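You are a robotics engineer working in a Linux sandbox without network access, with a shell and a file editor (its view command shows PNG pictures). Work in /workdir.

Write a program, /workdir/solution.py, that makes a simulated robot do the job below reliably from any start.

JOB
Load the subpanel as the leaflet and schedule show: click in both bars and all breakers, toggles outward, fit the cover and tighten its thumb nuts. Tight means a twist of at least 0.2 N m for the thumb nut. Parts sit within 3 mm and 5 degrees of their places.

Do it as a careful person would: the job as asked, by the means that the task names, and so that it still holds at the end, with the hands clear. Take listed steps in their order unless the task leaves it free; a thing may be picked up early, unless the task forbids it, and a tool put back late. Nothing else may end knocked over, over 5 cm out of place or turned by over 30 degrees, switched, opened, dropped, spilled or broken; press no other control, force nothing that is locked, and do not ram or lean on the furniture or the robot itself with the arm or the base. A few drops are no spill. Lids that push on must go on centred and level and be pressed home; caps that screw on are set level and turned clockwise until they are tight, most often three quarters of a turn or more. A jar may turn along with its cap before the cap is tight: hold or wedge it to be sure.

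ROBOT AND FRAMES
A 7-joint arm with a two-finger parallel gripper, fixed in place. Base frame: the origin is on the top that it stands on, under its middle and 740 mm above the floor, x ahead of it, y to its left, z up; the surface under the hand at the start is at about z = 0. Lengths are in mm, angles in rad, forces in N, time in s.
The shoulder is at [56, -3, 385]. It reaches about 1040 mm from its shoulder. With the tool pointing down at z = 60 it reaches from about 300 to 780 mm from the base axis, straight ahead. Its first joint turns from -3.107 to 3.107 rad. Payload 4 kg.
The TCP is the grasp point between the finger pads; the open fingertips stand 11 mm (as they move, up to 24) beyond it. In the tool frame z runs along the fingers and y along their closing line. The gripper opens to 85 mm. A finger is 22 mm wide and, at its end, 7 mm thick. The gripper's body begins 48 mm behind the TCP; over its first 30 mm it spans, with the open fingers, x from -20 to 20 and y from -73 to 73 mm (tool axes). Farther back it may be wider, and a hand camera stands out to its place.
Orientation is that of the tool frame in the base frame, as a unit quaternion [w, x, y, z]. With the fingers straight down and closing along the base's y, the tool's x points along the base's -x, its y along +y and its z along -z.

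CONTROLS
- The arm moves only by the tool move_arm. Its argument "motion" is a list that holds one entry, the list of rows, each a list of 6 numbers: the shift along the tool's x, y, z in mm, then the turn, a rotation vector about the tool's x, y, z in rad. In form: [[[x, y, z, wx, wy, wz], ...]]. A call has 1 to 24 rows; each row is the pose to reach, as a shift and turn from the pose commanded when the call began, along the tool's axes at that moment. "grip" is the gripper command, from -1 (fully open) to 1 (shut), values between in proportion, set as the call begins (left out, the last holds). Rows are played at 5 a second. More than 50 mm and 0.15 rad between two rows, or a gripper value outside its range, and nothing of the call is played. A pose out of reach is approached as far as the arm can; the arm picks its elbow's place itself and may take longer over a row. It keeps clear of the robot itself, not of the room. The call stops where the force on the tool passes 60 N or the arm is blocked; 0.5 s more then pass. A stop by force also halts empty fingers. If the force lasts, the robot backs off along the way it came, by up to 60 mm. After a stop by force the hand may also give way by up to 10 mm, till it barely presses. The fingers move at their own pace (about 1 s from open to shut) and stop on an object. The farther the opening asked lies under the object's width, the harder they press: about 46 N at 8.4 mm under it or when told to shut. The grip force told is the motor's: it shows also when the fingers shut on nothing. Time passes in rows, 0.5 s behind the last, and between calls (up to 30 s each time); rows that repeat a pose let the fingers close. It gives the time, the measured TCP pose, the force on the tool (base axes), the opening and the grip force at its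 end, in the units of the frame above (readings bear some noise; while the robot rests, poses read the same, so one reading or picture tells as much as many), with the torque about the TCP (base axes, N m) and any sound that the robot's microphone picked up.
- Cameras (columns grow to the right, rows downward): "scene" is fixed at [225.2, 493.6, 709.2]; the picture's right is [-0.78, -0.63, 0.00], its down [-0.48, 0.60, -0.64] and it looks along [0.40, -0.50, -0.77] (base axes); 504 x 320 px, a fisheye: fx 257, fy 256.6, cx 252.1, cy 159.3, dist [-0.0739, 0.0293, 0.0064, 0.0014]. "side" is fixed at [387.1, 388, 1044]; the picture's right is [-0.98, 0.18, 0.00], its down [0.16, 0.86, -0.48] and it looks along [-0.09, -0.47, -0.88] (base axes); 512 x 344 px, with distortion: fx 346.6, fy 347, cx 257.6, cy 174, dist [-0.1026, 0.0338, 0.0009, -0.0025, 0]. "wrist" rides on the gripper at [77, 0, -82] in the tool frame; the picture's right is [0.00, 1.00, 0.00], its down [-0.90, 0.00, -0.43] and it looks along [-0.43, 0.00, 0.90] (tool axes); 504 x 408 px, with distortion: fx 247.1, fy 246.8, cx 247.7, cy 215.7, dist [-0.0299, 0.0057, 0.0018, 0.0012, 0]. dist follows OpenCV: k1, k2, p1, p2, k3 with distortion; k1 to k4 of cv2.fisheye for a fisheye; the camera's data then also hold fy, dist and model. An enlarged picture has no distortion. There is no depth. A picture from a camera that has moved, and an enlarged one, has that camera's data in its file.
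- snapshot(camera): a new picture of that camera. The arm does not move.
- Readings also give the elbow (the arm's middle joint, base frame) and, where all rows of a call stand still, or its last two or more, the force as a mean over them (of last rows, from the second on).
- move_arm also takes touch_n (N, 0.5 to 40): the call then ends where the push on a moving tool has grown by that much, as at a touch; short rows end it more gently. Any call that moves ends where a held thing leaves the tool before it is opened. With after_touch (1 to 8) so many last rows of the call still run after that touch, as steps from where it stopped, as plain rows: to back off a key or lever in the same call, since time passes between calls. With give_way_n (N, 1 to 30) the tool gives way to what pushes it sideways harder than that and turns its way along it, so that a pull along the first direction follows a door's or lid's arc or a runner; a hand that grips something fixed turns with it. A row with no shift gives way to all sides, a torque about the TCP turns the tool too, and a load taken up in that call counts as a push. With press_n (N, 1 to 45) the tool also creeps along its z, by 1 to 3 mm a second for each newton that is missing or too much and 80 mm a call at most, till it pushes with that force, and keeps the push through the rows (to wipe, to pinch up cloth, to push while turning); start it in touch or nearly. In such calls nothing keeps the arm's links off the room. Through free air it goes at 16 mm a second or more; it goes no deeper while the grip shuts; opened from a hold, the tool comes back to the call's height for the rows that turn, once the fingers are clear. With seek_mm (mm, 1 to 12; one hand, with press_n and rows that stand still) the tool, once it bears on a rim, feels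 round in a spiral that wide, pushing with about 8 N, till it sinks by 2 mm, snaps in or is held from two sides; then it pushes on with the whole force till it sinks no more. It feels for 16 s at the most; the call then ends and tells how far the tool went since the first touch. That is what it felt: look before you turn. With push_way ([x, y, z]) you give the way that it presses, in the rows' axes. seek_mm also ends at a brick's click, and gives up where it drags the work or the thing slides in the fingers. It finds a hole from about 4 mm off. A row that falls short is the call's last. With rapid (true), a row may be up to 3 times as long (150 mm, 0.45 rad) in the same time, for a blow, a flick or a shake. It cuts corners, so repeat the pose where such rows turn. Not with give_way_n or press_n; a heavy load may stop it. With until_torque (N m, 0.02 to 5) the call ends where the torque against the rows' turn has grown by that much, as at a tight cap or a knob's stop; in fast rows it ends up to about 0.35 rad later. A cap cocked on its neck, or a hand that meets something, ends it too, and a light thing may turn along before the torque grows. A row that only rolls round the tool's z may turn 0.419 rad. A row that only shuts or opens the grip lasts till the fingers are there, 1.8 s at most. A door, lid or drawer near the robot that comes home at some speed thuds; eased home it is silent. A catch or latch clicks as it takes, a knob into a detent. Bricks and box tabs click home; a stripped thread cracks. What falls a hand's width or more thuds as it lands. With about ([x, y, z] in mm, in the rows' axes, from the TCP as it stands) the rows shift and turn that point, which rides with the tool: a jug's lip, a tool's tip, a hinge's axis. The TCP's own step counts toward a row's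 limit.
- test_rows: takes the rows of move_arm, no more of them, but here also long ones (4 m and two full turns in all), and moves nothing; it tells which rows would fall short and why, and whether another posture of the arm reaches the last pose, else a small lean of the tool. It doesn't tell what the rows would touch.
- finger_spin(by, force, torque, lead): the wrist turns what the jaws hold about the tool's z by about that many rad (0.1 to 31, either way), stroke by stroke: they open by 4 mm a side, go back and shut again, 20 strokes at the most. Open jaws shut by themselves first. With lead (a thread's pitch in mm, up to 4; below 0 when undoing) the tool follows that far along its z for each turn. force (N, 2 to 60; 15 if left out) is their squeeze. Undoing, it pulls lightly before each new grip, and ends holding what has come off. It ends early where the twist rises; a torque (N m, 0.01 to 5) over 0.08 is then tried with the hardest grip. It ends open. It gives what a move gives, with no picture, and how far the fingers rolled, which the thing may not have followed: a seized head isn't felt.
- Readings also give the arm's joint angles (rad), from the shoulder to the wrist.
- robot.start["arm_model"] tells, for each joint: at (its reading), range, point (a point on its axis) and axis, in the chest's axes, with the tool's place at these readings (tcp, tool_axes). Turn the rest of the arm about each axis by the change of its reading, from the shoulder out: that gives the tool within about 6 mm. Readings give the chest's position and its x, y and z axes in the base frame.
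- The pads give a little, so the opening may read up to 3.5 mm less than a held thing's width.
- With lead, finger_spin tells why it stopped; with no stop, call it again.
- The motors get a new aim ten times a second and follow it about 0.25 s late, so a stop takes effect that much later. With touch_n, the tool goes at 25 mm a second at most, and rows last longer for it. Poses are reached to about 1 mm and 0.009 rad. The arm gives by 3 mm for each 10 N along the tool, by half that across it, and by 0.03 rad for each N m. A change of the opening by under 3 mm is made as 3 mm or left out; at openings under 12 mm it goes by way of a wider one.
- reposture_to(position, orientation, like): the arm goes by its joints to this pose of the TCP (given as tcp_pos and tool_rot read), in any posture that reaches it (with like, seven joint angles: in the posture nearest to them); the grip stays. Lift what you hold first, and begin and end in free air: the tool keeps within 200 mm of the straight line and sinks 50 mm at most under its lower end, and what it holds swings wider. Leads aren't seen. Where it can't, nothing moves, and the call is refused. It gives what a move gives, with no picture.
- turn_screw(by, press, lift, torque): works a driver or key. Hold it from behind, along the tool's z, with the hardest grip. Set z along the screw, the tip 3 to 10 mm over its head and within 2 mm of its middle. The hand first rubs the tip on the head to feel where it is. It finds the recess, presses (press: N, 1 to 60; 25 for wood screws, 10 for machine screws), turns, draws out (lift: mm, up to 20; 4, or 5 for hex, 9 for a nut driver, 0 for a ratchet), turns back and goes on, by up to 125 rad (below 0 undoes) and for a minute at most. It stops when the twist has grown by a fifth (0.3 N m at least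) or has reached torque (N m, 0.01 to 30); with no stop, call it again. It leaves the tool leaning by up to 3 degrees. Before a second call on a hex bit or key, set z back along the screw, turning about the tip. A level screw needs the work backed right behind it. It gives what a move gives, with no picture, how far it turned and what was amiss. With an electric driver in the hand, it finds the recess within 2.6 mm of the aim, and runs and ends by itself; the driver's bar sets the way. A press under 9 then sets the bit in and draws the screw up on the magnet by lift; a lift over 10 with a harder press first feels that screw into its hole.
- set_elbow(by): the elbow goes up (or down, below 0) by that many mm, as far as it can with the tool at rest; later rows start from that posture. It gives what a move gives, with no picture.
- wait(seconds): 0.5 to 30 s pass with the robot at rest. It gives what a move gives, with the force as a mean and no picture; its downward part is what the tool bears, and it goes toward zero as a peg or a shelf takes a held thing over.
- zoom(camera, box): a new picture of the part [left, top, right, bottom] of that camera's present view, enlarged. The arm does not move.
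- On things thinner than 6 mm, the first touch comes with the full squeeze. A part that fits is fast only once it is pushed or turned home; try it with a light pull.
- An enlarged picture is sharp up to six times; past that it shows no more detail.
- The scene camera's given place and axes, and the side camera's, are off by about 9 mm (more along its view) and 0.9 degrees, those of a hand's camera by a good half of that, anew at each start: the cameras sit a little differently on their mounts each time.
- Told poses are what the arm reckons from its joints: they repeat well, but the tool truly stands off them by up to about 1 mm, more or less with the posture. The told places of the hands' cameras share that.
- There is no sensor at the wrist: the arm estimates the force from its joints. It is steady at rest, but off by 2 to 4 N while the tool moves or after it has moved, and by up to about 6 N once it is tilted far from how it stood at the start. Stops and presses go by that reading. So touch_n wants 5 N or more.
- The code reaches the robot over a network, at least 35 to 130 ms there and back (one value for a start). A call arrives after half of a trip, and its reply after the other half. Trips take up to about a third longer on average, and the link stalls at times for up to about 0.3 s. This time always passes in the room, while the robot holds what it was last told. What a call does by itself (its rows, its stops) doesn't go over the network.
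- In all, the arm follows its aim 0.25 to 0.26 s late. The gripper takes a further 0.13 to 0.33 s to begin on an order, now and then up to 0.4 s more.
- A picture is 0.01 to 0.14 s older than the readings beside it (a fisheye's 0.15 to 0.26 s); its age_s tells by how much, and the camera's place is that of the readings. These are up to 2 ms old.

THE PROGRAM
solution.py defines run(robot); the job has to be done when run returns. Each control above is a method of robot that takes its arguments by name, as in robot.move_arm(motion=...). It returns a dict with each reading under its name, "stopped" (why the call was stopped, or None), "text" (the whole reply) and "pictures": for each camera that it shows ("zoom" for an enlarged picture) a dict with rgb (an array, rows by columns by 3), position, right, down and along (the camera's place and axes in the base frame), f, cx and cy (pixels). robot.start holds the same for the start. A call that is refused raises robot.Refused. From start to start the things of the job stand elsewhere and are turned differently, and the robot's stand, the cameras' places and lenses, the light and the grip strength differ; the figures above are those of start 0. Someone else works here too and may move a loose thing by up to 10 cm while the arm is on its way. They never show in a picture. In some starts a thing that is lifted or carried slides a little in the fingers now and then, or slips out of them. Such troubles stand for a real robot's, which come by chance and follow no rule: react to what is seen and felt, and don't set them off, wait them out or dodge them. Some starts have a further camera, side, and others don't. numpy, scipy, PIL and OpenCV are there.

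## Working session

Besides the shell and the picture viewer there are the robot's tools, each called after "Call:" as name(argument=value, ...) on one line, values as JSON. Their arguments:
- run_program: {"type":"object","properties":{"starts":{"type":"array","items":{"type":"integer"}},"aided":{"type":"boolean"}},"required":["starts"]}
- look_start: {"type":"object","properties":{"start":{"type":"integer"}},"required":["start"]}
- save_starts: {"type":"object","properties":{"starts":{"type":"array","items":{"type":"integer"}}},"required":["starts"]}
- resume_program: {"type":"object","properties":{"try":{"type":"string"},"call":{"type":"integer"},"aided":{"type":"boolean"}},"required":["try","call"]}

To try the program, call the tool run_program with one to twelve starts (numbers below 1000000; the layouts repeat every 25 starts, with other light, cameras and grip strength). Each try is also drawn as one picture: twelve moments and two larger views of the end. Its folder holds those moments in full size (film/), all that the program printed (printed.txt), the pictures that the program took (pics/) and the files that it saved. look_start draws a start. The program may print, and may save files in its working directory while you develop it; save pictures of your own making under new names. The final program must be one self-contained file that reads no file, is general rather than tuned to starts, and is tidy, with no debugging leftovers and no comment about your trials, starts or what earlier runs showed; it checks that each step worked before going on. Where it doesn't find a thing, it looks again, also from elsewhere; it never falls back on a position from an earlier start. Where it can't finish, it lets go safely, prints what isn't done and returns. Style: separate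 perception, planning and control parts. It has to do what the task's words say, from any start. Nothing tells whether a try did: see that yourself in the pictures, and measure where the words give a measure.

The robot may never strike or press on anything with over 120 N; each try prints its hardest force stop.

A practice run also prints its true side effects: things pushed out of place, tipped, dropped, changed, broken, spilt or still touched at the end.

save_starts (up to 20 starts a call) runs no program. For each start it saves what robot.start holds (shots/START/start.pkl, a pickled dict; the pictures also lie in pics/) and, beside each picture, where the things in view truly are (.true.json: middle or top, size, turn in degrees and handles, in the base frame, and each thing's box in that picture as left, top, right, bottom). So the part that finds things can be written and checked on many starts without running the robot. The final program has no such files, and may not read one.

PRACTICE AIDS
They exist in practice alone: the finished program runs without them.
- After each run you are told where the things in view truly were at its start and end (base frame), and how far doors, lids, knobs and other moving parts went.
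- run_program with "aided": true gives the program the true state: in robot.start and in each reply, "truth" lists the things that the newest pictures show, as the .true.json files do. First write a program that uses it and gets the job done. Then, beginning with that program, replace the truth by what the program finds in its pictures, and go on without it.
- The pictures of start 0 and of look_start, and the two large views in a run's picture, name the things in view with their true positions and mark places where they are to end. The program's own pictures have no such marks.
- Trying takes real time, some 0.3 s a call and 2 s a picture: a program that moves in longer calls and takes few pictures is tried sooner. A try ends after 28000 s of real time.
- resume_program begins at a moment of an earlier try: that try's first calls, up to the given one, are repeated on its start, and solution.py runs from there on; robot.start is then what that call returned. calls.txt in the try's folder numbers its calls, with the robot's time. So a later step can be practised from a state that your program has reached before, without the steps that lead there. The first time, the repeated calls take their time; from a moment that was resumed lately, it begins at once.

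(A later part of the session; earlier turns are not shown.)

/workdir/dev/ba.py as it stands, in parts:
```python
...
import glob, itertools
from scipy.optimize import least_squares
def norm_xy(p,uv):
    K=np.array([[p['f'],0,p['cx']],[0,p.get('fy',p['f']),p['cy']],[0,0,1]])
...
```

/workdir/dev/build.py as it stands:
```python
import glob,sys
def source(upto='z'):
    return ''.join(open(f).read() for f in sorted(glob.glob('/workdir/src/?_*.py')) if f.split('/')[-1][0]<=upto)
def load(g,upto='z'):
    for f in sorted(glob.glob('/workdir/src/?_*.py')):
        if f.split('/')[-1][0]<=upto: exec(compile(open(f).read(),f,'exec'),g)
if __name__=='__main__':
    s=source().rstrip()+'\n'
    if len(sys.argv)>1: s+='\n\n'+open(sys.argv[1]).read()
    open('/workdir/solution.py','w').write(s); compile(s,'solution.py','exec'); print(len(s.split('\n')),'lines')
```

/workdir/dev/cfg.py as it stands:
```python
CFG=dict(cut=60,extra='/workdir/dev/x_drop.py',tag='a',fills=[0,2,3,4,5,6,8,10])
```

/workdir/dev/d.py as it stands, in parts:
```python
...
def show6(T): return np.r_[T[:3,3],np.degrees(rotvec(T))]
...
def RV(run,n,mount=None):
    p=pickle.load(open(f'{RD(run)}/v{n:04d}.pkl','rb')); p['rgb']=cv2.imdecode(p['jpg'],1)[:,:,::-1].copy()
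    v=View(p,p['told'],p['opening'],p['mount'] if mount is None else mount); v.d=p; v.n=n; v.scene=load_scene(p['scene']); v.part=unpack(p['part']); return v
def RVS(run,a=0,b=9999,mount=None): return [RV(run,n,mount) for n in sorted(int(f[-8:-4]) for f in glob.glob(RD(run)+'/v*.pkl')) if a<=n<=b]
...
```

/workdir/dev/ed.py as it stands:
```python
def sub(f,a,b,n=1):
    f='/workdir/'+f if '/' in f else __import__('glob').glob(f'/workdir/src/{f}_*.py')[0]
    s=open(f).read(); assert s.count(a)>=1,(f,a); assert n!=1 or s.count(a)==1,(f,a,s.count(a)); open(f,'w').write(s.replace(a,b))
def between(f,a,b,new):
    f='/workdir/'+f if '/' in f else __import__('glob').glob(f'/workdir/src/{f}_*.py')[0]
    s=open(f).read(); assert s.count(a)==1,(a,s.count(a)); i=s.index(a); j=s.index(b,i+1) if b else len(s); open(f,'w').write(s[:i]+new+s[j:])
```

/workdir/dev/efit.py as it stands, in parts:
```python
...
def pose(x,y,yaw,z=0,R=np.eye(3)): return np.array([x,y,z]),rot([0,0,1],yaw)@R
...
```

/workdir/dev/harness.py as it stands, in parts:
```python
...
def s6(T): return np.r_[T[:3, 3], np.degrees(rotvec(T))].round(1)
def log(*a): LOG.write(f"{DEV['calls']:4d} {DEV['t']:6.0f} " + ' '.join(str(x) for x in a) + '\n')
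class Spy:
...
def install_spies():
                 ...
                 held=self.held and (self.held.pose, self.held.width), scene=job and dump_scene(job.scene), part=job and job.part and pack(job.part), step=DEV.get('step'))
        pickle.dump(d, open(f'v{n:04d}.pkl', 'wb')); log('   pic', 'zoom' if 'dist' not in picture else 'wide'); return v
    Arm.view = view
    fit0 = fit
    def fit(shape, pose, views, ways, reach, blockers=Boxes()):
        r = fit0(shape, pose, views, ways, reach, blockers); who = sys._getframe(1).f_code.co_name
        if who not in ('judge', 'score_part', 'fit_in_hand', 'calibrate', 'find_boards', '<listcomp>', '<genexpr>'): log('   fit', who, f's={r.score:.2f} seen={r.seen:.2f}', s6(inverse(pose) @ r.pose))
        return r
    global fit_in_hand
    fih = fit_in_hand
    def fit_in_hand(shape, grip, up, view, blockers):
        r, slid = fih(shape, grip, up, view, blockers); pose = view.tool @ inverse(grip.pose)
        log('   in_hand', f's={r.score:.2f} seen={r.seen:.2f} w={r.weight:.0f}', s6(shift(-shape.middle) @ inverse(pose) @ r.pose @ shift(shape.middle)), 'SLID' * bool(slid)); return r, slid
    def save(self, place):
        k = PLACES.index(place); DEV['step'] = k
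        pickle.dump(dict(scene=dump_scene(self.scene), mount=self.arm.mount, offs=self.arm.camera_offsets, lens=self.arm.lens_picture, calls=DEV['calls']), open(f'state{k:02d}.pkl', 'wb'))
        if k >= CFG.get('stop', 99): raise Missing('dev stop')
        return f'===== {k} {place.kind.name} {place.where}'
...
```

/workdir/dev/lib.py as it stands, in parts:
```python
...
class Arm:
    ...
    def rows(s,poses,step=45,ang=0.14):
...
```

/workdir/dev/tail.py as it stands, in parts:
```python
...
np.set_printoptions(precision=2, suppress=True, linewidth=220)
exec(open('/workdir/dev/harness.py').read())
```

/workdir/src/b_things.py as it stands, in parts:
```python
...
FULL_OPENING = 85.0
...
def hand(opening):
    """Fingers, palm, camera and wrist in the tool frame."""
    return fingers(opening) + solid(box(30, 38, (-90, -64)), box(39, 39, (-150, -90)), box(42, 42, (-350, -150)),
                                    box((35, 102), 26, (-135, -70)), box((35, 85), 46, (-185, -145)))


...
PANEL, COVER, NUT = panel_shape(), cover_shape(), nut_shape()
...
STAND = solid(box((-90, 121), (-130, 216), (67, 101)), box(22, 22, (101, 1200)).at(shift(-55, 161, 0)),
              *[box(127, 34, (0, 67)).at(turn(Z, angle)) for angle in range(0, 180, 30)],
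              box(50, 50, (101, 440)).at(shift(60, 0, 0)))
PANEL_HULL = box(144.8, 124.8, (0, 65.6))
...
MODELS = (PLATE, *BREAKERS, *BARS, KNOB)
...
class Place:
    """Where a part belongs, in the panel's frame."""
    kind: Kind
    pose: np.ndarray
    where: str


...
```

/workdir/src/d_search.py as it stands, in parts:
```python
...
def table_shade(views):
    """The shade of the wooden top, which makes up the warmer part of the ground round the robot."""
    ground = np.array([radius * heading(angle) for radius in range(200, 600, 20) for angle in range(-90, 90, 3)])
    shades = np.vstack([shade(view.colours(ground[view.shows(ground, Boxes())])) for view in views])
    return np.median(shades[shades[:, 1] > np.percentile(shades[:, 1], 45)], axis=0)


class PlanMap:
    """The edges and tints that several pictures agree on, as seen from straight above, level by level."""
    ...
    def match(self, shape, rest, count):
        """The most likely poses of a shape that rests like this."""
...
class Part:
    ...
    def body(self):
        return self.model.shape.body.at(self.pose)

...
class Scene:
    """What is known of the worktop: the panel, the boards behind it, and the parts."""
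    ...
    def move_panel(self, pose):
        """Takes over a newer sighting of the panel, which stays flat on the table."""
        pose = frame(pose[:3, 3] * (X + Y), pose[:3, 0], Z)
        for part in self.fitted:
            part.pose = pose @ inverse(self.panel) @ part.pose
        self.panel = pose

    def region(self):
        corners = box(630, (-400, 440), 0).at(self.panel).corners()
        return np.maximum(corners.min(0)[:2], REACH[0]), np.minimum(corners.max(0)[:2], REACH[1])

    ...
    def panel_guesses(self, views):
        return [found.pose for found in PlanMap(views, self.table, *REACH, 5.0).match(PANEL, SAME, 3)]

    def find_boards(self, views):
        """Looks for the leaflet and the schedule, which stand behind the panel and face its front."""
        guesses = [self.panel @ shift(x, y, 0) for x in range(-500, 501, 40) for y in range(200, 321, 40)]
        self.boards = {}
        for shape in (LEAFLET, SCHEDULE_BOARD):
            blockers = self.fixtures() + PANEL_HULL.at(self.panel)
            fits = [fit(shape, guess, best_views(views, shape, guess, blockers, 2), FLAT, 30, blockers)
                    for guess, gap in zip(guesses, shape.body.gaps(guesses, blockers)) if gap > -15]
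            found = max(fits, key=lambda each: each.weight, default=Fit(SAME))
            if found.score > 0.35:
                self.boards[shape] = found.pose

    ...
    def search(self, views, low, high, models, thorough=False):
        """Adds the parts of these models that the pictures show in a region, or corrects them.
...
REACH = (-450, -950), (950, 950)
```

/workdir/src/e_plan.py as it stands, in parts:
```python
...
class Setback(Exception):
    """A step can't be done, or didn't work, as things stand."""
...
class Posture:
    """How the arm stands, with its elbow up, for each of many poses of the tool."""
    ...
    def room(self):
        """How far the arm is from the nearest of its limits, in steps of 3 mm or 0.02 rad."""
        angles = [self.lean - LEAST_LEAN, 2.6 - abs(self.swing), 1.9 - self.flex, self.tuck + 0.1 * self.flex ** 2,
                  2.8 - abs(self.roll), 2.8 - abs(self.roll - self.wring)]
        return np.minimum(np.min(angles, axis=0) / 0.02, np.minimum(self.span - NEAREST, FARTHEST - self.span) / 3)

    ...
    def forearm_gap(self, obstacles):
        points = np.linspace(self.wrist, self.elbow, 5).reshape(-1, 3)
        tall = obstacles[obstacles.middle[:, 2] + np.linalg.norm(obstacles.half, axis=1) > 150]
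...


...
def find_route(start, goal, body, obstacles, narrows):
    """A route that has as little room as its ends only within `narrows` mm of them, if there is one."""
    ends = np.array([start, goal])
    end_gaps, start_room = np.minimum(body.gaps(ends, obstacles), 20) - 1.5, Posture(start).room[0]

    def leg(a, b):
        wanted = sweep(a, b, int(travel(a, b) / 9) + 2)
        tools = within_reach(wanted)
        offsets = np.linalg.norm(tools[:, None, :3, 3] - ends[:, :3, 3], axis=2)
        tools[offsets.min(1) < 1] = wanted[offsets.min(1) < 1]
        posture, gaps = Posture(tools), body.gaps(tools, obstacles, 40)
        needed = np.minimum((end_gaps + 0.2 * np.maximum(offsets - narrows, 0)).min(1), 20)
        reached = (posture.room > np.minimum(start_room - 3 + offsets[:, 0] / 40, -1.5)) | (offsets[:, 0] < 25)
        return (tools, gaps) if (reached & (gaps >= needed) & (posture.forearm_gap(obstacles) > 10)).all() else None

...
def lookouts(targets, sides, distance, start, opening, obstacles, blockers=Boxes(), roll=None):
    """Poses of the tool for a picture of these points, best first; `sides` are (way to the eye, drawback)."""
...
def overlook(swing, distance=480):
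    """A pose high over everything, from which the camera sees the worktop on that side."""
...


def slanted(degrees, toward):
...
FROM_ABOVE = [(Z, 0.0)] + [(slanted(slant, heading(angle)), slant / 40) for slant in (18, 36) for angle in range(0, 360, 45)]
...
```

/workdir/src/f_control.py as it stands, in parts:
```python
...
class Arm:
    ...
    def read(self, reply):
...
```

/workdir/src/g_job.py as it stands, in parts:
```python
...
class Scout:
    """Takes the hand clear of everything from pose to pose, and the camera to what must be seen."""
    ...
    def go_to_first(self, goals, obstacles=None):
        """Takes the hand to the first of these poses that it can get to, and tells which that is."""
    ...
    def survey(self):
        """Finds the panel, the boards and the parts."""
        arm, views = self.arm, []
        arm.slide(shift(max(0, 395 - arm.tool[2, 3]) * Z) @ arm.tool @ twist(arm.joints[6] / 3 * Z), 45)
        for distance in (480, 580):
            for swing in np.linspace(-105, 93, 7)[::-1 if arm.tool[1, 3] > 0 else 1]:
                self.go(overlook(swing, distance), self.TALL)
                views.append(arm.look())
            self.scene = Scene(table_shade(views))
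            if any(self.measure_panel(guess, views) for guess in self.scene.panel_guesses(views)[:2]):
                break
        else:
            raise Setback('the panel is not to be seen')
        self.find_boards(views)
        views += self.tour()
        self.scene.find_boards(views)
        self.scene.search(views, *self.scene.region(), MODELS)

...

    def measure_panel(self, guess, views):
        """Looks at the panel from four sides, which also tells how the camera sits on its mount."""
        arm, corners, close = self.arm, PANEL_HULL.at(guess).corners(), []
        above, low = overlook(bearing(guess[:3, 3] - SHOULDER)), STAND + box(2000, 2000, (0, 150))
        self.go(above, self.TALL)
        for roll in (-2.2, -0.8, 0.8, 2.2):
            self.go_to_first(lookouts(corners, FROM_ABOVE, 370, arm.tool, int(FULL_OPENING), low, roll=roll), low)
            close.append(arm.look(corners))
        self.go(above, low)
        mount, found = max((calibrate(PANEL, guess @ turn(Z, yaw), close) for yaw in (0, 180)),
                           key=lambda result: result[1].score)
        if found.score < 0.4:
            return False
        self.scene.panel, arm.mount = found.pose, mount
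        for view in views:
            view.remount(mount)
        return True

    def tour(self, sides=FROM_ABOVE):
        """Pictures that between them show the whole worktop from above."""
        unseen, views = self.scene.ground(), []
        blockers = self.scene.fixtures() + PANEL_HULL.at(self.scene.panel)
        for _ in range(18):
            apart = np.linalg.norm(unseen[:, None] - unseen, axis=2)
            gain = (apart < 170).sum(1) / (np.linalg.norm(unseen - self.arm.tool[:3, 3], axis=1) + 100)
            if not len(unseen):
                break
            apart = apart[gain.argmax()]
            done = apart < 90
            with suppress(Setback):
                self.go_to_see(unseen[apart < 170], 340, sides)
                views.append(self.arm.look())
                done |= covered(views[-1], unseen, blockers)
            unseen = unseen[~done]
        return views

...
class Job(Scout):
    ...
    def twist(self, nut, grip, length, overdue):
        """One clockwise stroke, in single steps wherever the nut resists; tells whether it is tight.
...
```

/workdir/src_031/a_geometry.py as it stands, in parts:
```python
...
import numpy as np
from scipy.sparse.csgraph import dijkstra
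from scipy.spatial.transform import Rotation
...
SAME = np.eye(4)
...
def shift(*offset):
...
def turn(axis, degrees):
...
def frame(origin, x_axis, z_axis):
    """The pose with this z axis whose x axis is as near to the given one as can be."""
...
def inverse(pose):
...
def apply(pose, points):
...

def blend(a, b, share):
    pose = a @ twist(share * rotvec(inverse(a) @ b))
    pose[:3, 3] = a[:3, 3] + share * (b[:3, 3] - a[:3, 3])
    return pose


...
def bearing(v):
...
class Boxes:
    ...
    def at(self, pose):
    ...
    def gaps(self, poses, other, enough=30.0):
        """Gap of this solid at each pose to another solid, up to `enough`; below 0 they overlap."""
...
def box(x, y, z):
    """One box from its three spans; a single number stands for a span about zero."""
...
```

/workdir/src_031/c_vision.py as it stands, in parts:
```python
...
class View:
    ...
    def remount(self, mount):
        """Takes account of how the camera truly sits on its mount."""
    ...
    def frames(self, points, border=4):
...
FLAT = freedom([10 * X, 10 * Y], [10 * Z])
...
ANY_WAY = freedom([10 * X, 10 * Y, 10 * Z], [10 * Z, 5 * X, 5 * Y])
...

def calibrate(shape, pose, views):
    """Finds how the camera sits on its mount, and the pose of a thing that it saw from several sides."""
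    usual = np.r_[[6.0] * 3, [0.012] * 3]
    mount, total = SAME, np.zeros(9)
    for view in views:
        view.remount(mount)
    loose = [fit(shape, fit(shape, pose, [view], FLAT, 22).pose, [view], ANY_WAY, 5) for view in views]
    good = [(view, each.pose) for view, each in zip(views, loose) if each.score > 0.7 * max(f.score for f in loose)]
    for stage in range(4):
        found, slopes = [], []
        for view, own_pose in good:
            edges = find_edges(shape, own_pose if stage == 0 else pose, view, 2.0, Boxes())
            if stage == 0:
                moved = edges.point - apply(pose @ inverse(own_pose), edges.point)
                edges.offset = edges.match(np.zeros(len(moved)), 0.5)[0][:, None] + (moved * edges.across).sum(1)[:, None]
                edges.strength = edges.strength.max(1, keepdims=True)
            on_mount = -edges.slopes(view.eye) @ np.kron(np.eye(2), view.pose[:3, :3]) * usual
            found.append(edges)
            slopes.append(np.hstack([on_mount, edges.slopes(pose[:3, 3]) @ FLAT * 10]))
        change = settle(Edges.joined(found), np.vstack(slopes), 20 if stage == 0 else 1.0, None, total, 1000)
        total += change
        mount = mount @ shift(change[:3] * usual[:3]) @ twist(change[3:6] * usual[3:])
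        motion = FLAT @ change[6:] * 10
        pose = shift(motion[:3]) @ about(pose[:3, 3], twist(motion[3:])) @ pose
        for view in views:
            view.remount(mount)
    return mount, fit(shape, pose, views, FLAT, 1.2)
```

View /workdir/tmp/m.png

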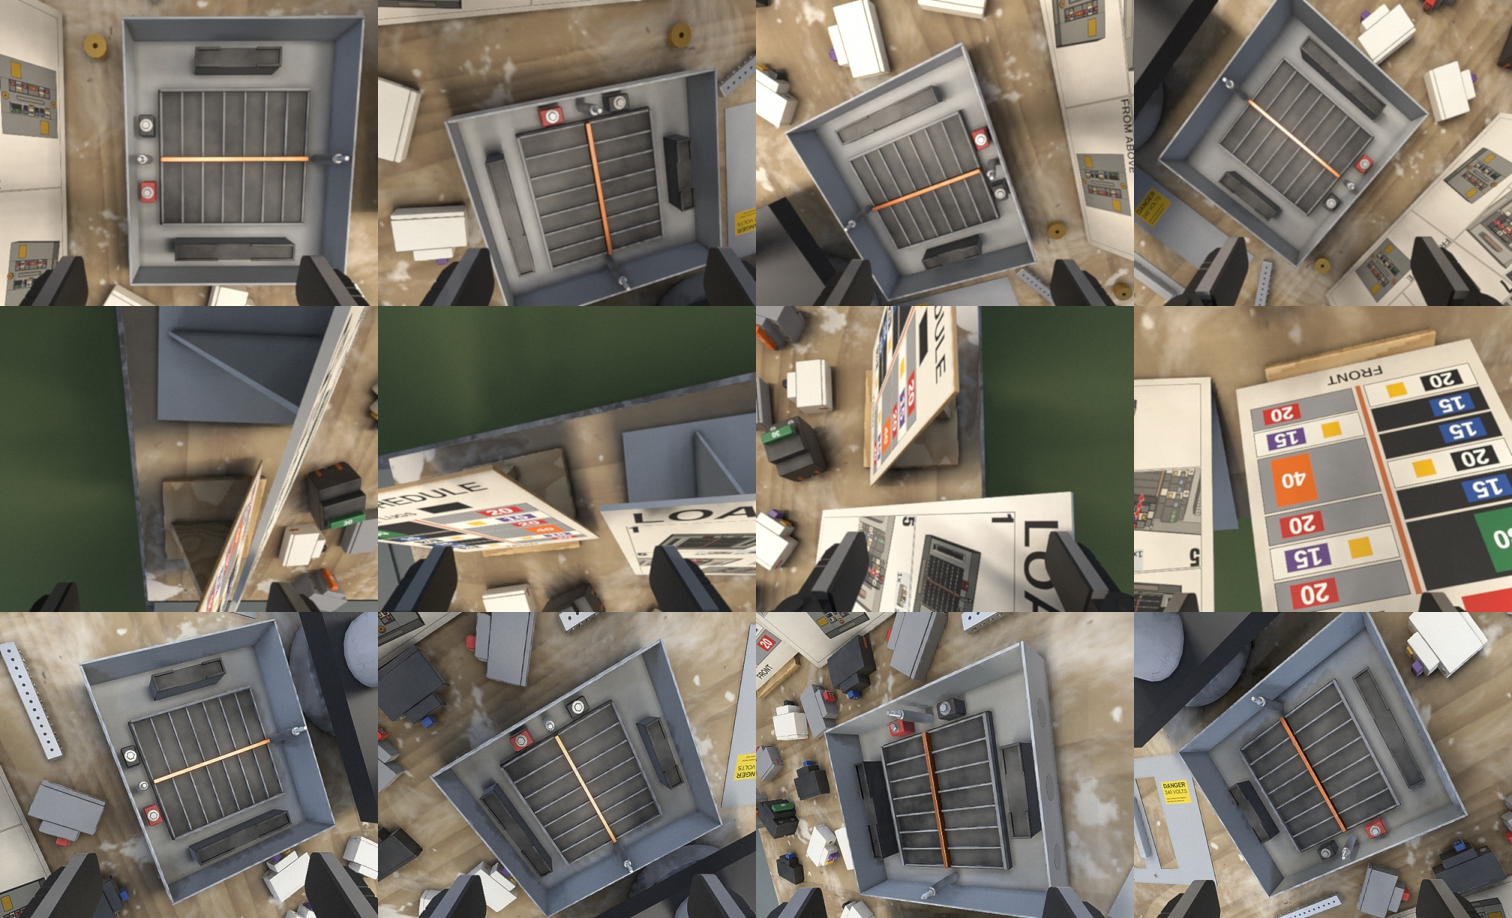

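```bash
cd /workdir && cat > dev/t_cal.py <<'E'
from d import *
import re,os
def cases():
    out=[]
    for r in sorted(glob.glob('/workdir/runs/0[2-9]*')):
        if not os.path.exists(r+'/log.txt'): continue
        L=[l for l in open(r+'/log.txt') if 'measure_panel ->' in l]
        if not L: continue
        run=r.split('/')[-1]; V=RVS(run,1,int(L[0].split()[0]),SAME)
        tr=[t for t in (V[0].d['truth'] or []) if t['name']=='subpanel']
        if not tr:
            tr=[t for t in truth_things(int(run.split('start')[1])%25) if t['name']=='subpanel']
        T=shift(*tr[0]['centre'][:2],0)@turn(Z,tr[0]['yaw'])
        out.append((run,[v for v in V if 'dist' in v.d],[v for v in V if 'dist' not in v.d],T))
    return out
def err(T,P): D=inverse(T)@P; return np.r_[D[:2,3],bearing(D[:3,0])].round(1)
if __name__=='__main__':
    for run,wide,close,T in cases():
        t=time.time(); sc=Scene(table_shade(wide)); F=PlanMap(wide,sc.table,*REACH,5.0).match(PANEL,SAME,3)
        res=[calibrate(PANEL,F[0].pose@turn(Z,y),close) for y in (0,180)]; res.sort(key=lambda r:-r[1].score)
        print(run,[round(f.score,2) for f in F],err(T,F[0].pose),'->',err(T,res[0][1].pose),[round(r[1].score,2) for r in res],show6(res[0][0]).round(1),round(time.time()-t))
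E
python dev/t_cal.py
```

```text
020_start8 [np.float64(0.47), np.float64(0.31), np.float64(0.25)] [  0.    5.  178.3] -> [0.5 0.8 0.5] [np.float64(0.71), np.float64(0.66)] [-1.2  0.1  1.  -0.2  0.2 -0.9] 2
024_start2 [np.float64(0.39), np.float64(0.27), np.float64(0.2)] [-1. -3. -2.] -> [ 0.7  0.4 -0.1] [np.float64(0.61), np.float64(0.57)] [-0.   0.7 12.3  0.2  0.1  0.5] 2
024_start8 [np.float64(0.48), np.float64(0.31), np.float64(0.26)] [  0.    5.  178.3] -> [ 0.6  0.8 -0.3] [np.float64(0.73), np.float64(0.68)] [-0.1 -0.5  1.1 -0.3 -0.1 -0. ] 2
025_start0 [np.float64(0.47), np.float64(0.37), np.float64(0.21)] [  -3.1   26.2 -179.6] -> [   0.6   25.2 -180. ] [np.float64(0.59), np.float64(0.47)] [0.5 1.1 0.8 0.3 0.2 0.3] 2
025_start1 [np.float64(0.41), np.float64(0.25), np.float64(0.2)] [  -4.9   -3.1 -178.6] -> [0.8 0.4 0.7] [np.float64(0.73), np.float64(0.67)] [ 2.1 -1.3  0.2  0.3  0.5 -0.7] 2
025_start2 [np.float64(0.38), np.float64(0.27), np.float64(0.2)] [-1. -3. -2.] -> [0.8 0.5 0.2] [np.float64(0.61), np.float64(0.56)] [-1.   1.1 12.4  0.3  0.2  0.3] 2
025_start8 [np.float64(0.46), np.float64(0.31), np.float64(0.27)] [  0.    5.  178.3] -> [0.4 0.7 0. ] [np.float64(0.72), np.float64(0.67)] [-0.9 -0.3  1.  -0.3  0.  -0.4] 2
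026_start0 [np.float64(0.48), np.float64(0.36), np.float64(0.29)] [  -3.4    5.  -179.6] -> [ 0.5 -0.1  0.5] [np.float64(0.81), np.float64(0.75)] [-0.1  0.9  0.8  0.3  0.4 -0.1] 2
026_start1 [np.float64(0.41), np.float64(0.25), np.float64(0.22)] [ -5.2  11.9 179.3] -> [0.8 0.5 0.7] [np.float64(0.73), np.float64(0.67)] [ 2.  -1.1  0.2  0.4  0.5 -0.7] 2
026_start2 [np.float64(0.4), np.float64(0.27), np.float64(0.2)] [-1. -3. -2.] -> [0.7 0.6 0.1] [np.float64(0.61), np.float64(0.57)] [-0.8  1.1 12.5  0.3  0.2  0.3] 2
026_start8 [np.float64(0.47), np.float64(0.31), np.float64(0.25)] [  0.    5.  178.3] -> [0.5 0.9 0.2] [np.float64(0.72), np.float64(0.67)] [-0.7 -0.2  1.1 -0.3  0.  -0.6] 2
030_start10 [np.float64(0.46), np.float64(0.33), np.float64(0.28)] [ -5.    0.  178.3] -> [-0.3 -0.9 -1.1] [np.float64(0.75), np.float64(0.71)] [ 4.1  4.2  3.8 -0.  -0.2  1. ] 2
030_start11 [np.float64(0.49), np.float64(0.32), np.float64(0.23)] [ -4.2   8.5 179.3] -> [-0.1  1.1  0.8] [np.float64(0.71), np.float64(0.66)] [-1.   2.7  0.3  0.1  0.6 -1.5] 2
030_start14 [np.float64(0.48), np.float64(0.28), np.float64(0.28)] [   3.    -0.9 -179.7] -> [ 1.   0.4 -0.7] [np.float64(0.65), np.float64(0.61)] [-1.3 -4.7 -6.4  0.   0.2  0.6] 2
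030_start21 [np.float64(0.19), np.float64(0.16), np.float64(0.15)] [  0.   45.  176.2] -> [  7.   44.2 177.6] [np.float64(0.19), np.float64(0.19)] [-11.6 -68.4 -19.6  -7.3  -1.4   0.5] 2
030_start24 [np.float64(0.48), np.float64(0.3), np.float64(0.26)] [  1.   -0.1 179.5] -> [-0.5 -0.  -0.4] [np.float64(0.79), np.float64(0.73)] [-4.8 -0.3  4.2 -0.3  0.1  0.1] 2
030_start4 [np.float64(0.48), np.float64(0.29), np.float64(0.26)] [  -0.    -5.  -179.6] -> [ 1.1 -0.8 -0.5] [np.float64(0.72), np.float64(0.67)] [-1.4 -2.9 -7.8  0.1  0.3  0.5] 2
031_start2 [np.float64(0.4), np.float64(0.27), np.float64(0.2)] [-1. -3. -2.] -> [ 0.8  0.6 -0.1] [np.float64(0.61), np.float64(0.56)] [-0.4  1.2 12.5  0.3  0.1  0.6] 2
031_start29 [np.float64(0.45), np.float64(0.28), np.float64(0.24)] [  -5.    -5.  -179.6] -> [ 0.5 -0.3  0.6] [np.float64(0.79), np.float64(0.73)] [ 3.   0.7 -1.1  0.3  0.9 -0.6] 2
031_start3 [np.float64(0.44), np.float64(0.33), np.float64(0.28)] [  2.    2.  179.3] -> [-0.1 -0.7 -0.2] [np.float64(0.73), np.float64(0.67)] [ 5.6  1.3  6.5 -0.4 -0.5  0.5] 2
031_start35 [np.float64(0.44), np.float64(0.33), np.float64(0.26)] [   5.    -5.  -177.5] -> [0.1 0.6 0.1] [np.float64(0.75), np.float64(0.7)] [-1.5 -1.8  2.7  0.2 -0.1  0. ] 2
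031_start36 [np.float64(0.45), np.float64(0.31), np.float64(0.23)] [ -4.2  15.6 179.3] -> [ 0.4  0.9 -0.5] [np.float64(0.79), np.float64(0.73)] [ 1.9  3.9  0.8 -0.4  0.1 -0.3] 2
031_start46 [np.float64(0.46), np.float64(0.29), np.float64(0.27)] [  0.    5.  178.3] -> [-0.7  0.1 -0.3] [np.float64(0.79), np.float64(0.73)] [-1.  -0.1  5.4 -0.2  0.1 -0.3] 2
031_start49 [np.float64(0.43), np.float64(0.25), np.float64(0.24)] [   7.3   24.7 -176.3] -> [-6.2  4.3  0.1] [np.float64(0.27), np.float64(0.2)] [ 1.6 -5.1 11.2 -0.1 -1.  -0.4] 2
031_start5 [np.float64(0.42), np.float64(0.32), np.float64(0.24)] [  -5.    -5.  -179.6] -> [-0.5 -0.3 -0.6] [np.float64(0.71), np.float64(0.67)] [ 3.3 -1.5 -4.7  0.3  0.2  0.3] 2
033_start101 [np.float64(0.45), np.float64(0.29), np.float64(0.24)] [  4.7  17.1 179.3] -> [-0.2 -0.5  0.3] [np.float64(0.6), np.float64(0.56)] [ 0.2  0.6  5.8 -0.2 -0.4  0.2] 2
033_start102 [np.float64(0.26), np.float64(0.17), np.float64(0.17)] [ -1.   57.  178.3] -> [ -0.1  50.9 179.5] [np.float64(0.39), np.float64(0.28)] [ -1.9   2.6 -10.1  -0.3  -0.1   0.6] 2
033_start106 [np.float64(0.42), np.float64(0.33), np.float64(0.25)] [-0. -4. -2.] -> [ 0.3  0.2 -0.3] [np.float64(0.69), np.float64(0.63)] [ 1.  -2.  -0.4  0.3 -0.3  0.7] 2
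033_start107 [np.float64(0.45), np.float64(0.32), np.float64(0.3)] [  -6.     1.  -179.6] -> [-0.3 -0.5  0.8] [np.float64(0.69), np.float64(0.64)] [ 0.3  3.5  3.5  0.2  0.4 -0.8] 2
033_start112 [np.float64(0.47), np.float64(0.29), np.float64(0.29)] [  -3.9    3.1 -178.5] -> [ 0.7 -0.9  0.5] [np.float64(0.78), np.float64(0.72)] [ 2.8  4.4 -0.  -0.   0.2 -0.4] 2
033_start117 [np.float64(0.35), np.float64(0.27), np.float64(0.24)] [   5.    -0.  -179.6] -> [ 0.6 -0.1  0.1] [np.float64(0.81), np.float64(0.75)] [-4.  -0.2 11.5  0.3 -0.   0.1] 2
033_start122 [np.float64(0.34), np.float64(0.2), np.float64(0.17)] [  -9.9    3.3 -179.5] -> [-0.7 -1.3 -0.7] [np.float64(0.72), np.float64(0.66)] [ 2.3  1.4 -3.8 -0.4 -0.1  0.9] 2
```

```bash
cd /workdir && cat > /tmp/t.py <<'E'
import sys; sys.path.insert(0,'/workdir/dev')
from d import *
v=RV('033_start114',0); print(v.tool.round(2))
T=shift(-39.9,457.8,395)@shift(-v.tool[:3,3])@v.tool
for a in (0,.4,-.4):
    t=T@twist(a*Z); P=Posture(t); print(a,P.room,P.roll,P.swing,P.forearm_gap(Scout.TALL),P.elbow,hand(85).gaps(t,Scout.TALL))
g=overlook(93); P=Posture(g); print(P.room,P.forearm_gap(Scout.TALL),P.elbow)
import os
for s in range(25):
    f=glob.glob(f'/workdir/shots/{s}/start.pkl')
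    if f:
        d=pickle.load(open(f[0],'rb')); print(s,np.round(d['tcp_pos']),np.round(d['joint angles'],1),np.round(d['elbow']))
E
python /tmp/t.py; ls shots | wc -l
```

```text
[[ -1.    -0.    -0.   -40.03]
 [ -0.     1.     0.   458.06]
 [  0.     0.    -1.   347.18]
 [  0.     0.     0.     1.  ]]
0 [11.21] [1.36] [1.79] [8.61] [[ 25.61 157.94 773.31]] [30.]
0.4 [11.21] [0.96] [1.79] [8.61] [[ 25.61 157.94 773.31]] [30.]
-0.4 [11.21] [1.76] [1.79] [8.61] [[ 25.61 157.94 773.31]] [30.]
[5.18] [33.31] [[ 54.05 113.54 789.95]]
0 [ 325. -389.  313.] [-0.9  0.5  0.1  1.6 -0.   1.1 -2.1] [ 167. -155.  761.]
1 [455. 296. 369.] [ 0.5  0.5 -0.2  1.4  0.1  1.3  2.4] [228.  95. 759.]
2 [  4. 459. 340.] [ 1.6  0.4 -0.1  1.5  0.   1.2  1.4] [ 58. 173. 768.]
3 [247. 484. 293.] [ 1.2  0.6  0.   1.4 -0.   1.1  1.9] [150. 216. 735.]
4 [513. 160. 300.] [-0.1  0.6 -0.7  1.5  0.4  1.2  2.4] [295. -30. 733.]
5 [393. 318. 365.] [ 0.7  0.4 -0.1  1.5  0.1  1.3  2.3] [192.  96. 773.]
6 [544.  -3. 282.] [-0.6  0.7 -1.   1.5  0.6  1.2  2.6] [ 291. -155.  701.]
7 [543. -25. 312.] [ 0.7  0.9  1.5  1.6 -0.9  1.5 -2.3] [321. 197. 650.]
8 [473. 269. 321.] [ 0.3  0.5 -0.4  1.5  0.2  1.2  2.4] [266.  62. 746.]
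9 [544.  10. 302.] [-0.5  0.7 -1.   1.5  0.6  1.2  2.6] [ 287. -146.  708.]
10 [139. 438. 321.] [ 1.3  0.4 -0.1  1.6  0.   1.1  1.7] [107. 159. 772.]
11 [ 502. -105.  361.] [ 0.3  0.5  0.9  1.5 -0.4  1.3 -2.5] [248.  59. 757.]
12 [234. 360. 327.] [ 1.   0.3 -0.1  1.8  0.   1.1  2. ] [128. 105. 787.]
13 [ 71. 427. 314.] [ 1.4  0.4 -0.1  1.7  0.1  1.1  1.5] [ 86. 153. 776.]
14 [483. 241. 369.] [ 0.2  0.5 -0.5  1.4  0.2  1.3  2.4] [254.  40. 756.]
15 [ 501. -200.  310.] [-0.1  0.5  0.6  1.5 -0.3  1.2 -2.4] [277. -18. 745.]
16 [398. 281. 269.] [ 0.6  0.5 -0.2  1.7  0.1  0.9  2.4] [222.  96. 761.]
17 [410. 197. 355.] [-0.   0.4 -0.7  1.7  0.2  1.2  2.4] [201.  -7. 781.]
18 [103. 448. 285.] [ 1.3  0.5 -0.2  1.7  0.1  1.   1.6] [107. 182. 761.]
19 [256. 383. 359.] [ 1.   0.3 -0.1  1.6  0.   1.2  2. ] [133. 116. 783.]
20 [335. 314. 259.] [ 0.7  0.4 -0.2  1.8  0.1  0.9  2.2] [195. 113. 767.]
21 [544.  22. 300.] [-0.5  0.7 -1.   1.5  0.6  1.2  2.6] [ 293. -144.  704.]
22 [161. 410. 367.] [ 1.3  0.3 -0.1  1.6  0.   1.2  1.8] [101. 121. 786.]
23 [228. 454. 348.] [ 1.2  0.5 -0.1  1.4  0.   1.2  1.9] [139. 170. 761.]
24 [545.   1. 339.] [-0.6  0.8 -1.2  1.4  0.7  1.4  2.6] [ 288. -176.  691.]
25
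```

View /workdir/runs/033_start114/film.png

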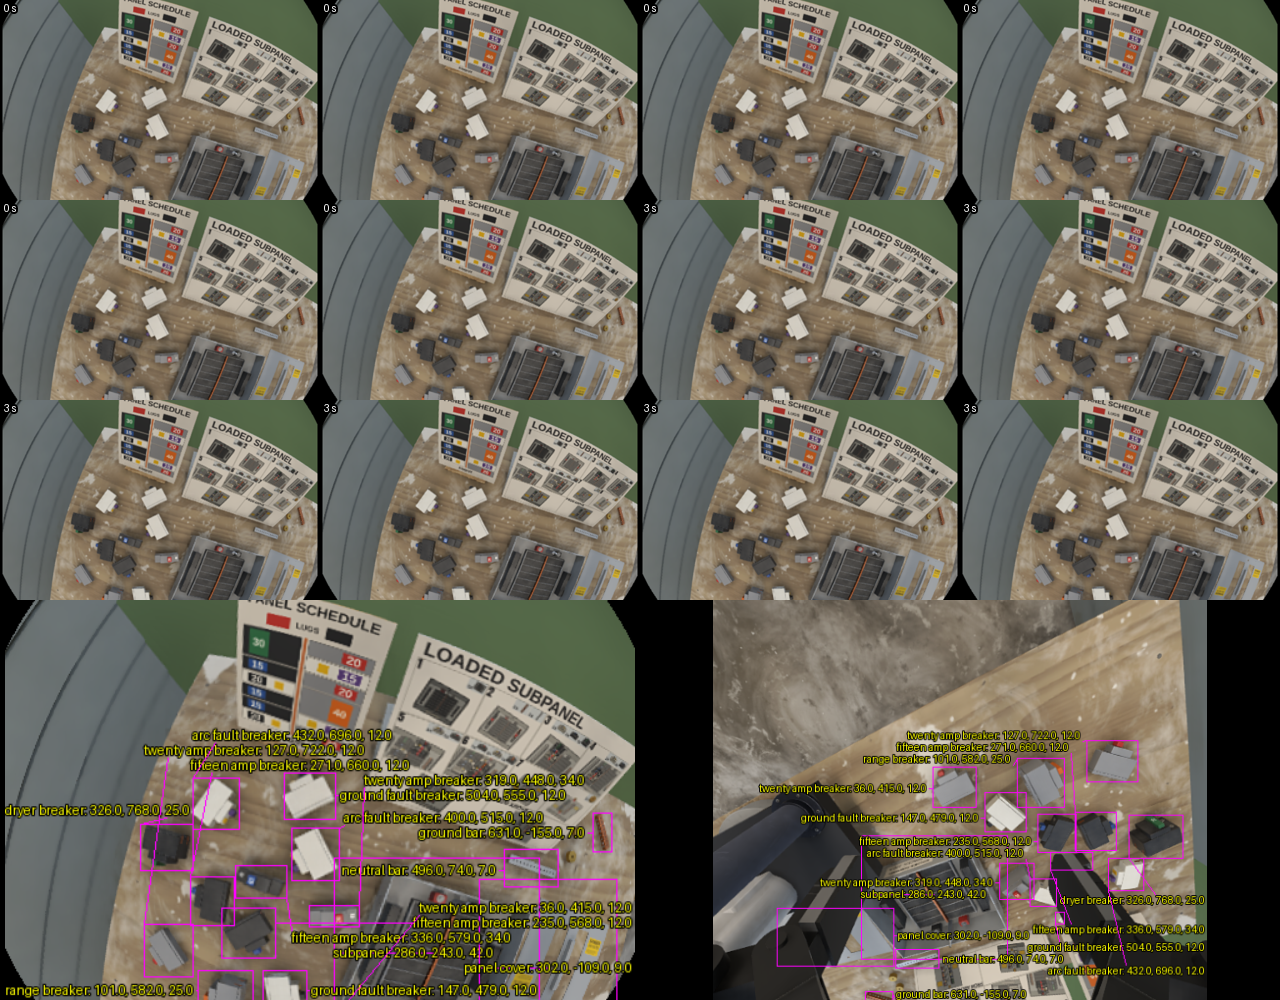

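```bash
cd /workdir && cat > /tmp/e.py <<'E'
exec(open('/workdir/dev/ed.py').read())
sub('e', """    end_gaps, start_room = np.minimum(body.gaps(ends, obstacles), 20) - 1.5, Posture(start).room[0]
""", """    end_gaps, start_room = np.minimum(body.gaps(ends, obstacles), 20) - 1.5, Posture(start).room[0]
    arm_gap = min(Posture(start).forearm_gap(obstacles)[0] - 3, 10)
""")
sub('e', "(posture.forearm_gap(obstacles) > 10)).all() else None", "(posture.forearm_gap(obstacles) > arm_gap)).all() else None")
sub('a', "from scipy.sparse.csgraph", "from scipy.optimize import least_squares\nfrom scipy.sparse.csgraph")
sub('a', "def blend(a, b, share):", '''def flattened(pose):
    """The nearest pose that stands upright on the table."""
    return frame(pose[:3, 3] * (X + Y), pose[:3, 0], Z)


def blend(a, b, share):''')
sub('d', "pose = frame(pose[:3, 3] * (X + Y), pose[:3, 0], Z)", "pose = flattened(pose)")
between('c', "def calibrate(shape, pose, views):", None, '''def sight_panel(guess, view, reach, yaws=(0,)):
    """The panel as one picture shows it. Its slots repeat, so the fit begins at several places."""
    steps = np.arange(-reach, reach + 1, 20)
    rough = [fit(PANEL, guess @ shift(x, y, 0) @ turn(Z, yaw), [view], FLAT, 12)
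             for x, y, yaw in itertools.product(steps, steps, yaws)]
    fine = [fit(PANEL, fit(PANEL, each.pose @ turn(Z, yaw), [view], ANY_WAY, 5).pose, [view], ANY_WAY, 1.5)
            for each in sorted(rough, key=lambda each: -each.weight)[:5] for yaw in yaws]
    return max(fine, key=lambda each: each.weight)


def calibrate(sightings):
    """How the camera sits on its mount, and where the panel stands, from pictures of the panel, each with
    its pose in the camera's frame. At each the arm may have been a little off its readings."""
    def motion(values, usual_shift, usual_turn):
        return shift(usual_shift * values[:3]) @ twist(np.radians(usual_turn) * values[3:])

    def poses(unknowns):
        return motion(unknowns[:6], 6, 0.7), first @ motion(np.r_[unknowns[6:8], 0, 0, 0, unknowns[8]], 50, 20)

    def errors(unknowns):
        (mount, panel), rows = poses(unknowns), [unknowns]
        for (view, seen), slip in zip(sightings, unknowns[9:].reshape(-1, 6)):
            there = apply(seen, marks)
            due = apply(inverse(view.told @ motion(slip, 0.5, 0.06) @ mount) @ panel, marks)
            framed = view.frames(apply(view.pose, there))
            rows.append((due * there[:, 2:] / due[:, 2:] - there)[framed, :2].ravel() / 0.3)
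        return np.concatenate(rows)

    marks = (PANEL_HULL + box(84, 90, (4, 20)) + box(40, 40, (14, 20))).corners()
    first = flattened(sightings[0][0].pose @ sightings[0][1])
    return poses(least_squares(errors, np.zeros(9 + 6 * len(sightings))).x)


''')
between('g', "            if any(self.measure_panel(guess, views)", "    def find_boards(self, views):", '''            if any(self.measure_panel(guess) for guess in self.scene.panel_guesses(views)):
                break
        else:
            raise Setback('the panel is not to be seen')
        for view in views:
            view.remount(arm.mount)
        self.find_boards(views)
        views += self.tour()
        self.scene.find_boards(views)
        self.scene.search(views, *self.scene.region(), MODELS)

''')
between('g', "    def measure_panel(self, guess, views):", "    def tour(", '''    def measure_panel(self, guess):
        """Tells whether the panel is near the guess. If so, looks at it from near and far and with the hand
        turned every way, which also tells how the camera sits on its mount."""
        arm, sightings = self.arm, []

        def look(pose, distance, obstacles, sides=FROM_ABOVE, roll=None):
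            corners = PANEL_HULL.at(pose).corners()
            self.go_to_first(lookouts(corners, sides, distance, arm.tool, int(FULL_OPENING), obstacles, roll=roll),
                             obstacles)
            view = arm.look(corners, 12 if sightings else 80)
            found = sight_panel(pose, view, 20) if sightings else sight_panel(pose, view, 80, (0, 180))
            if found.score > 0.45:
                sightings.append((view, inverse(view.pose) @ found.pose))
                arm.mount, pose = calibrate(sightings)
            return pose

        with suppress(Setback):
            guess = look(guess, 470, self.TALL)
        if not sightings:
            return False
        low = STAND + box(2000, 2000, (0, 90)) + self.BEHIND.at(guess)
        for distance, slant, roll in self.LOOKS:
            way = slanted(slant, guess[:3, 0])
            with suppress(Setback):
                guess = look(guess, distance, low, [(side, 5 * np.linalg.norm(side - way)) for side, _ in FROM_ABOVE], roll)
        self.scene.panel = guess
        return True

''')
sub('g', """in the panel's frame

    def __init__(self, arm):
        self.arm, self.scene""", """in the panel's frame
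    LOOKS = [(380, 0, -2.2), (220, 0, -2.2), (300, 36, None), (220, 0, -0.7), (220, 0, 0.7), (300, -36, None), (220, 0, 2.2), (380, 0, 2.2)]

    def __init__(self, arm):
        self.arm, self.scene""")
sub('dev/harness.py', "'calibrate', 'find_boards'", "'sight_panel', 'find_boards'")
sub('dev/harness.py', "    global fit_in_hand\n", """    global fit_in_hand, calibrate, sight_panel
    cal0, sp0 = calibrate, sight_panel
    def calibrate(s):
        r = cal0(s); log('   cal', len(s), s6(r[0]), s6(r[1])); return r
    def sight_panel(g, v, *a):
        r = sp0(g, v, *a); log('   sight', f's={r.score:.2f} seen={r.seen:.2f}', s6(inverse(g) @ r.pose)); return r
""")
E
python /tmp/e.py; cat > dev/t_cal2.py <<'E'
from t_cal import *
for run,wide,close,T in cases():
    if run[:3]<'030' and run!='025_start0': continue
    t=time.time(); sc=Scene(table_shade(wide)); g=PlanMap(wide,sc.table,*REACH,5.0).match(PANEL,SAME,3)[0].pose
    S=[]; sc_=[]; mount=SAME; e0=err(T,g)
    for v in close:
        v.remount(mount); f=sight_panel(g,v,20) if S else sight_panel(g,v,80,(0,180)); sc_.append(round(float(f.score),2))
        if f.score>.45: S.append((v,inverse(v.pose)@f.pose)); mount,g=calibrate(S)
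    print(run,e0,'->',err(T,g),sc_,show6(mount).round(1),round(time.time()-t))
E
python dev/t_cal2.py
```

```text
025_start0 [  -3.1   26.2 -179.6] -> [ 0.7 -0.   0.4] [0.84, 0.8, 0.8, 0.82] [ 0.3  1.3  0.9  0.4  0.3 -0.1] 15
030_start10 [ -5.    0.  178.3] -> [-0.4 -0.7 -0.2] [0.78, 0.77, 0.75, 0.8] [3.4 4.5 3.9 0.  0.  0.2] 15
030_start11 [ -4.2   8.5 179.3] -> [-0.1  0.8 -0.2] [0.79, 0.73, 0.71, 0.78] [-0.2  3.4  0.3  0.2  0.3 -0.5] 14
030_start14 [   3.    -0.9 -179.7] -> [ 0.9  0.5 -0.6] [0.64, 0.63, 0.63, 0.72] [-1.4 -4.6 -6.4  0.1  0.2  0.5] 14
030_start21 [  0.   45.  176.2] -> [ 0.6 -0.1  0.2] [0.82, 0.79, 0.78, 0.83] [-2.4  7.1 -4.4 -0.5 -0.3 -1. ] 15
030_start24 [  1.   -0.1 179.5] -> [-0.4 -0.1 -0.4] [0.84, 0.78, 0.76, 0.79] [-4.7 -0.2  4.2 -0.2  0.1  0.2] 14
030_start4 [  -0.    -5.  -179.6] -> [ 1.  -0.7 -0.4] [0.79, 0.74, 0.75, 0.8] [-1.6 -3.4 -7.8 -0.   0.3  0.5] 15
031_start2 [-1. -3. -2.] -> [0.7 0.4 0.2] [0.66, 0.67, 0.57, 0.63] [-0.   1.7 12.8  0.4  0.1  0.1] 15
031_start29 [  -5.    -5.  -179.6] -> [ 0.4 -0.3 -0.1] [0.84, 0.78, 0.78, 0.84] [ 3.8 -0.2 -1.2  0.1  0.6  0.1] 15
031_start3 [  2.    2.  179.3] -> [-0.1 -0.5  0.1] [0.75, 0.68, 0.8, 0.77] [ 5.4  1.6  6.5 -0.3 -0.4  0.3] 14
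031_start35 [   5.    -5.  -177.5] -> [0.1 0.7 0.1] [0.76, 0.76, 0.74, 0.79] [-1.5 -1.2  2.7  0.3 -0.1 -0. ] 14
031_start36 [ -4.2  15.6 179.3] -> [ 0.4  0.9 -0.1] [0.83, 0.77, 0.76, 0.83] [ 2.2  4.2  0.9 -0.4  0.1 -0.7] 14
031_start46 [  0.    5.  178.3] -> [-0.6  0.1 -0.3] [0.82, 0.79, 0.78, 0.85] [-0.8  0.4  5.5 -0.1  0.  -0.3] 13
031_start49 [   7.3   24.7 -176.3] -> [-0.1  1.2 -0.5] [0.39, 0.34, 0.69, 0.78] [-4.   2.1 15.7 -0.  -0.5  0.6] 31
031_start5 [  -5.    -5.  -179.6] -> [-0.6 -0.  -0.6] [0.76, 0.71, 0.69, 0.73] [ 3.4 -1.5 -4.7  0.3  0.2  0.3] 13
033_start101 [  4.7  17.1 179.3] -> [ 0.3 -0.9  0.2] [0.74, 0.72, 0.77, 0.76] [ 0.2  0.8  5.8 -0.2 -0.6  0.3] 13
033_start102 [ -1.   57.  178.3] -> [0.1 0.6 0.3] [0.6, 0.62, 0.58, 0.63] [ -0.9   0.7 -10.3  -0.6  -0.1  -0.2] 13
033_start106 [-0. -4. -2.] -> [ 0.3  0.1 -0.2] [0.75, 0.67, 0.65, 0.72] [ 0.9 -2.5 -0.4  0.2 -0.3  0.6] 13
033_start107 [  -6.     1.  -179.6] -> [-0.3 -0.   0.4] [0.69, 0.71, 0.68, 0.73] [ 0.7  3.6  3.5  0.2  0.3 -0.4] 13
033_start112 [  -3.9    3.1 -178.5] -> [ 0.5 -0.5  0.1] [0.8, 0.78, 0.74, 0.83] [ 3.1  4.5 -0.1  0.   0.1 -0.1] 13
033_start117 [   5.    -0.  -179.6] -> [ 0.2 -1.1  4. ] [0.44, 0.5, 0.6, 0.85] [-2.4 -5.5  8.9 -0.5  0.3 -4. ] 21
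033_start122 [  -9.9    3.3 -179.5] -> [-0.6 -1.  -0.2] [0.77, 0.7, 0.66, 0.75] [ 2.   1.5 -3.7 -0.3 -0.   0.5] 13
```

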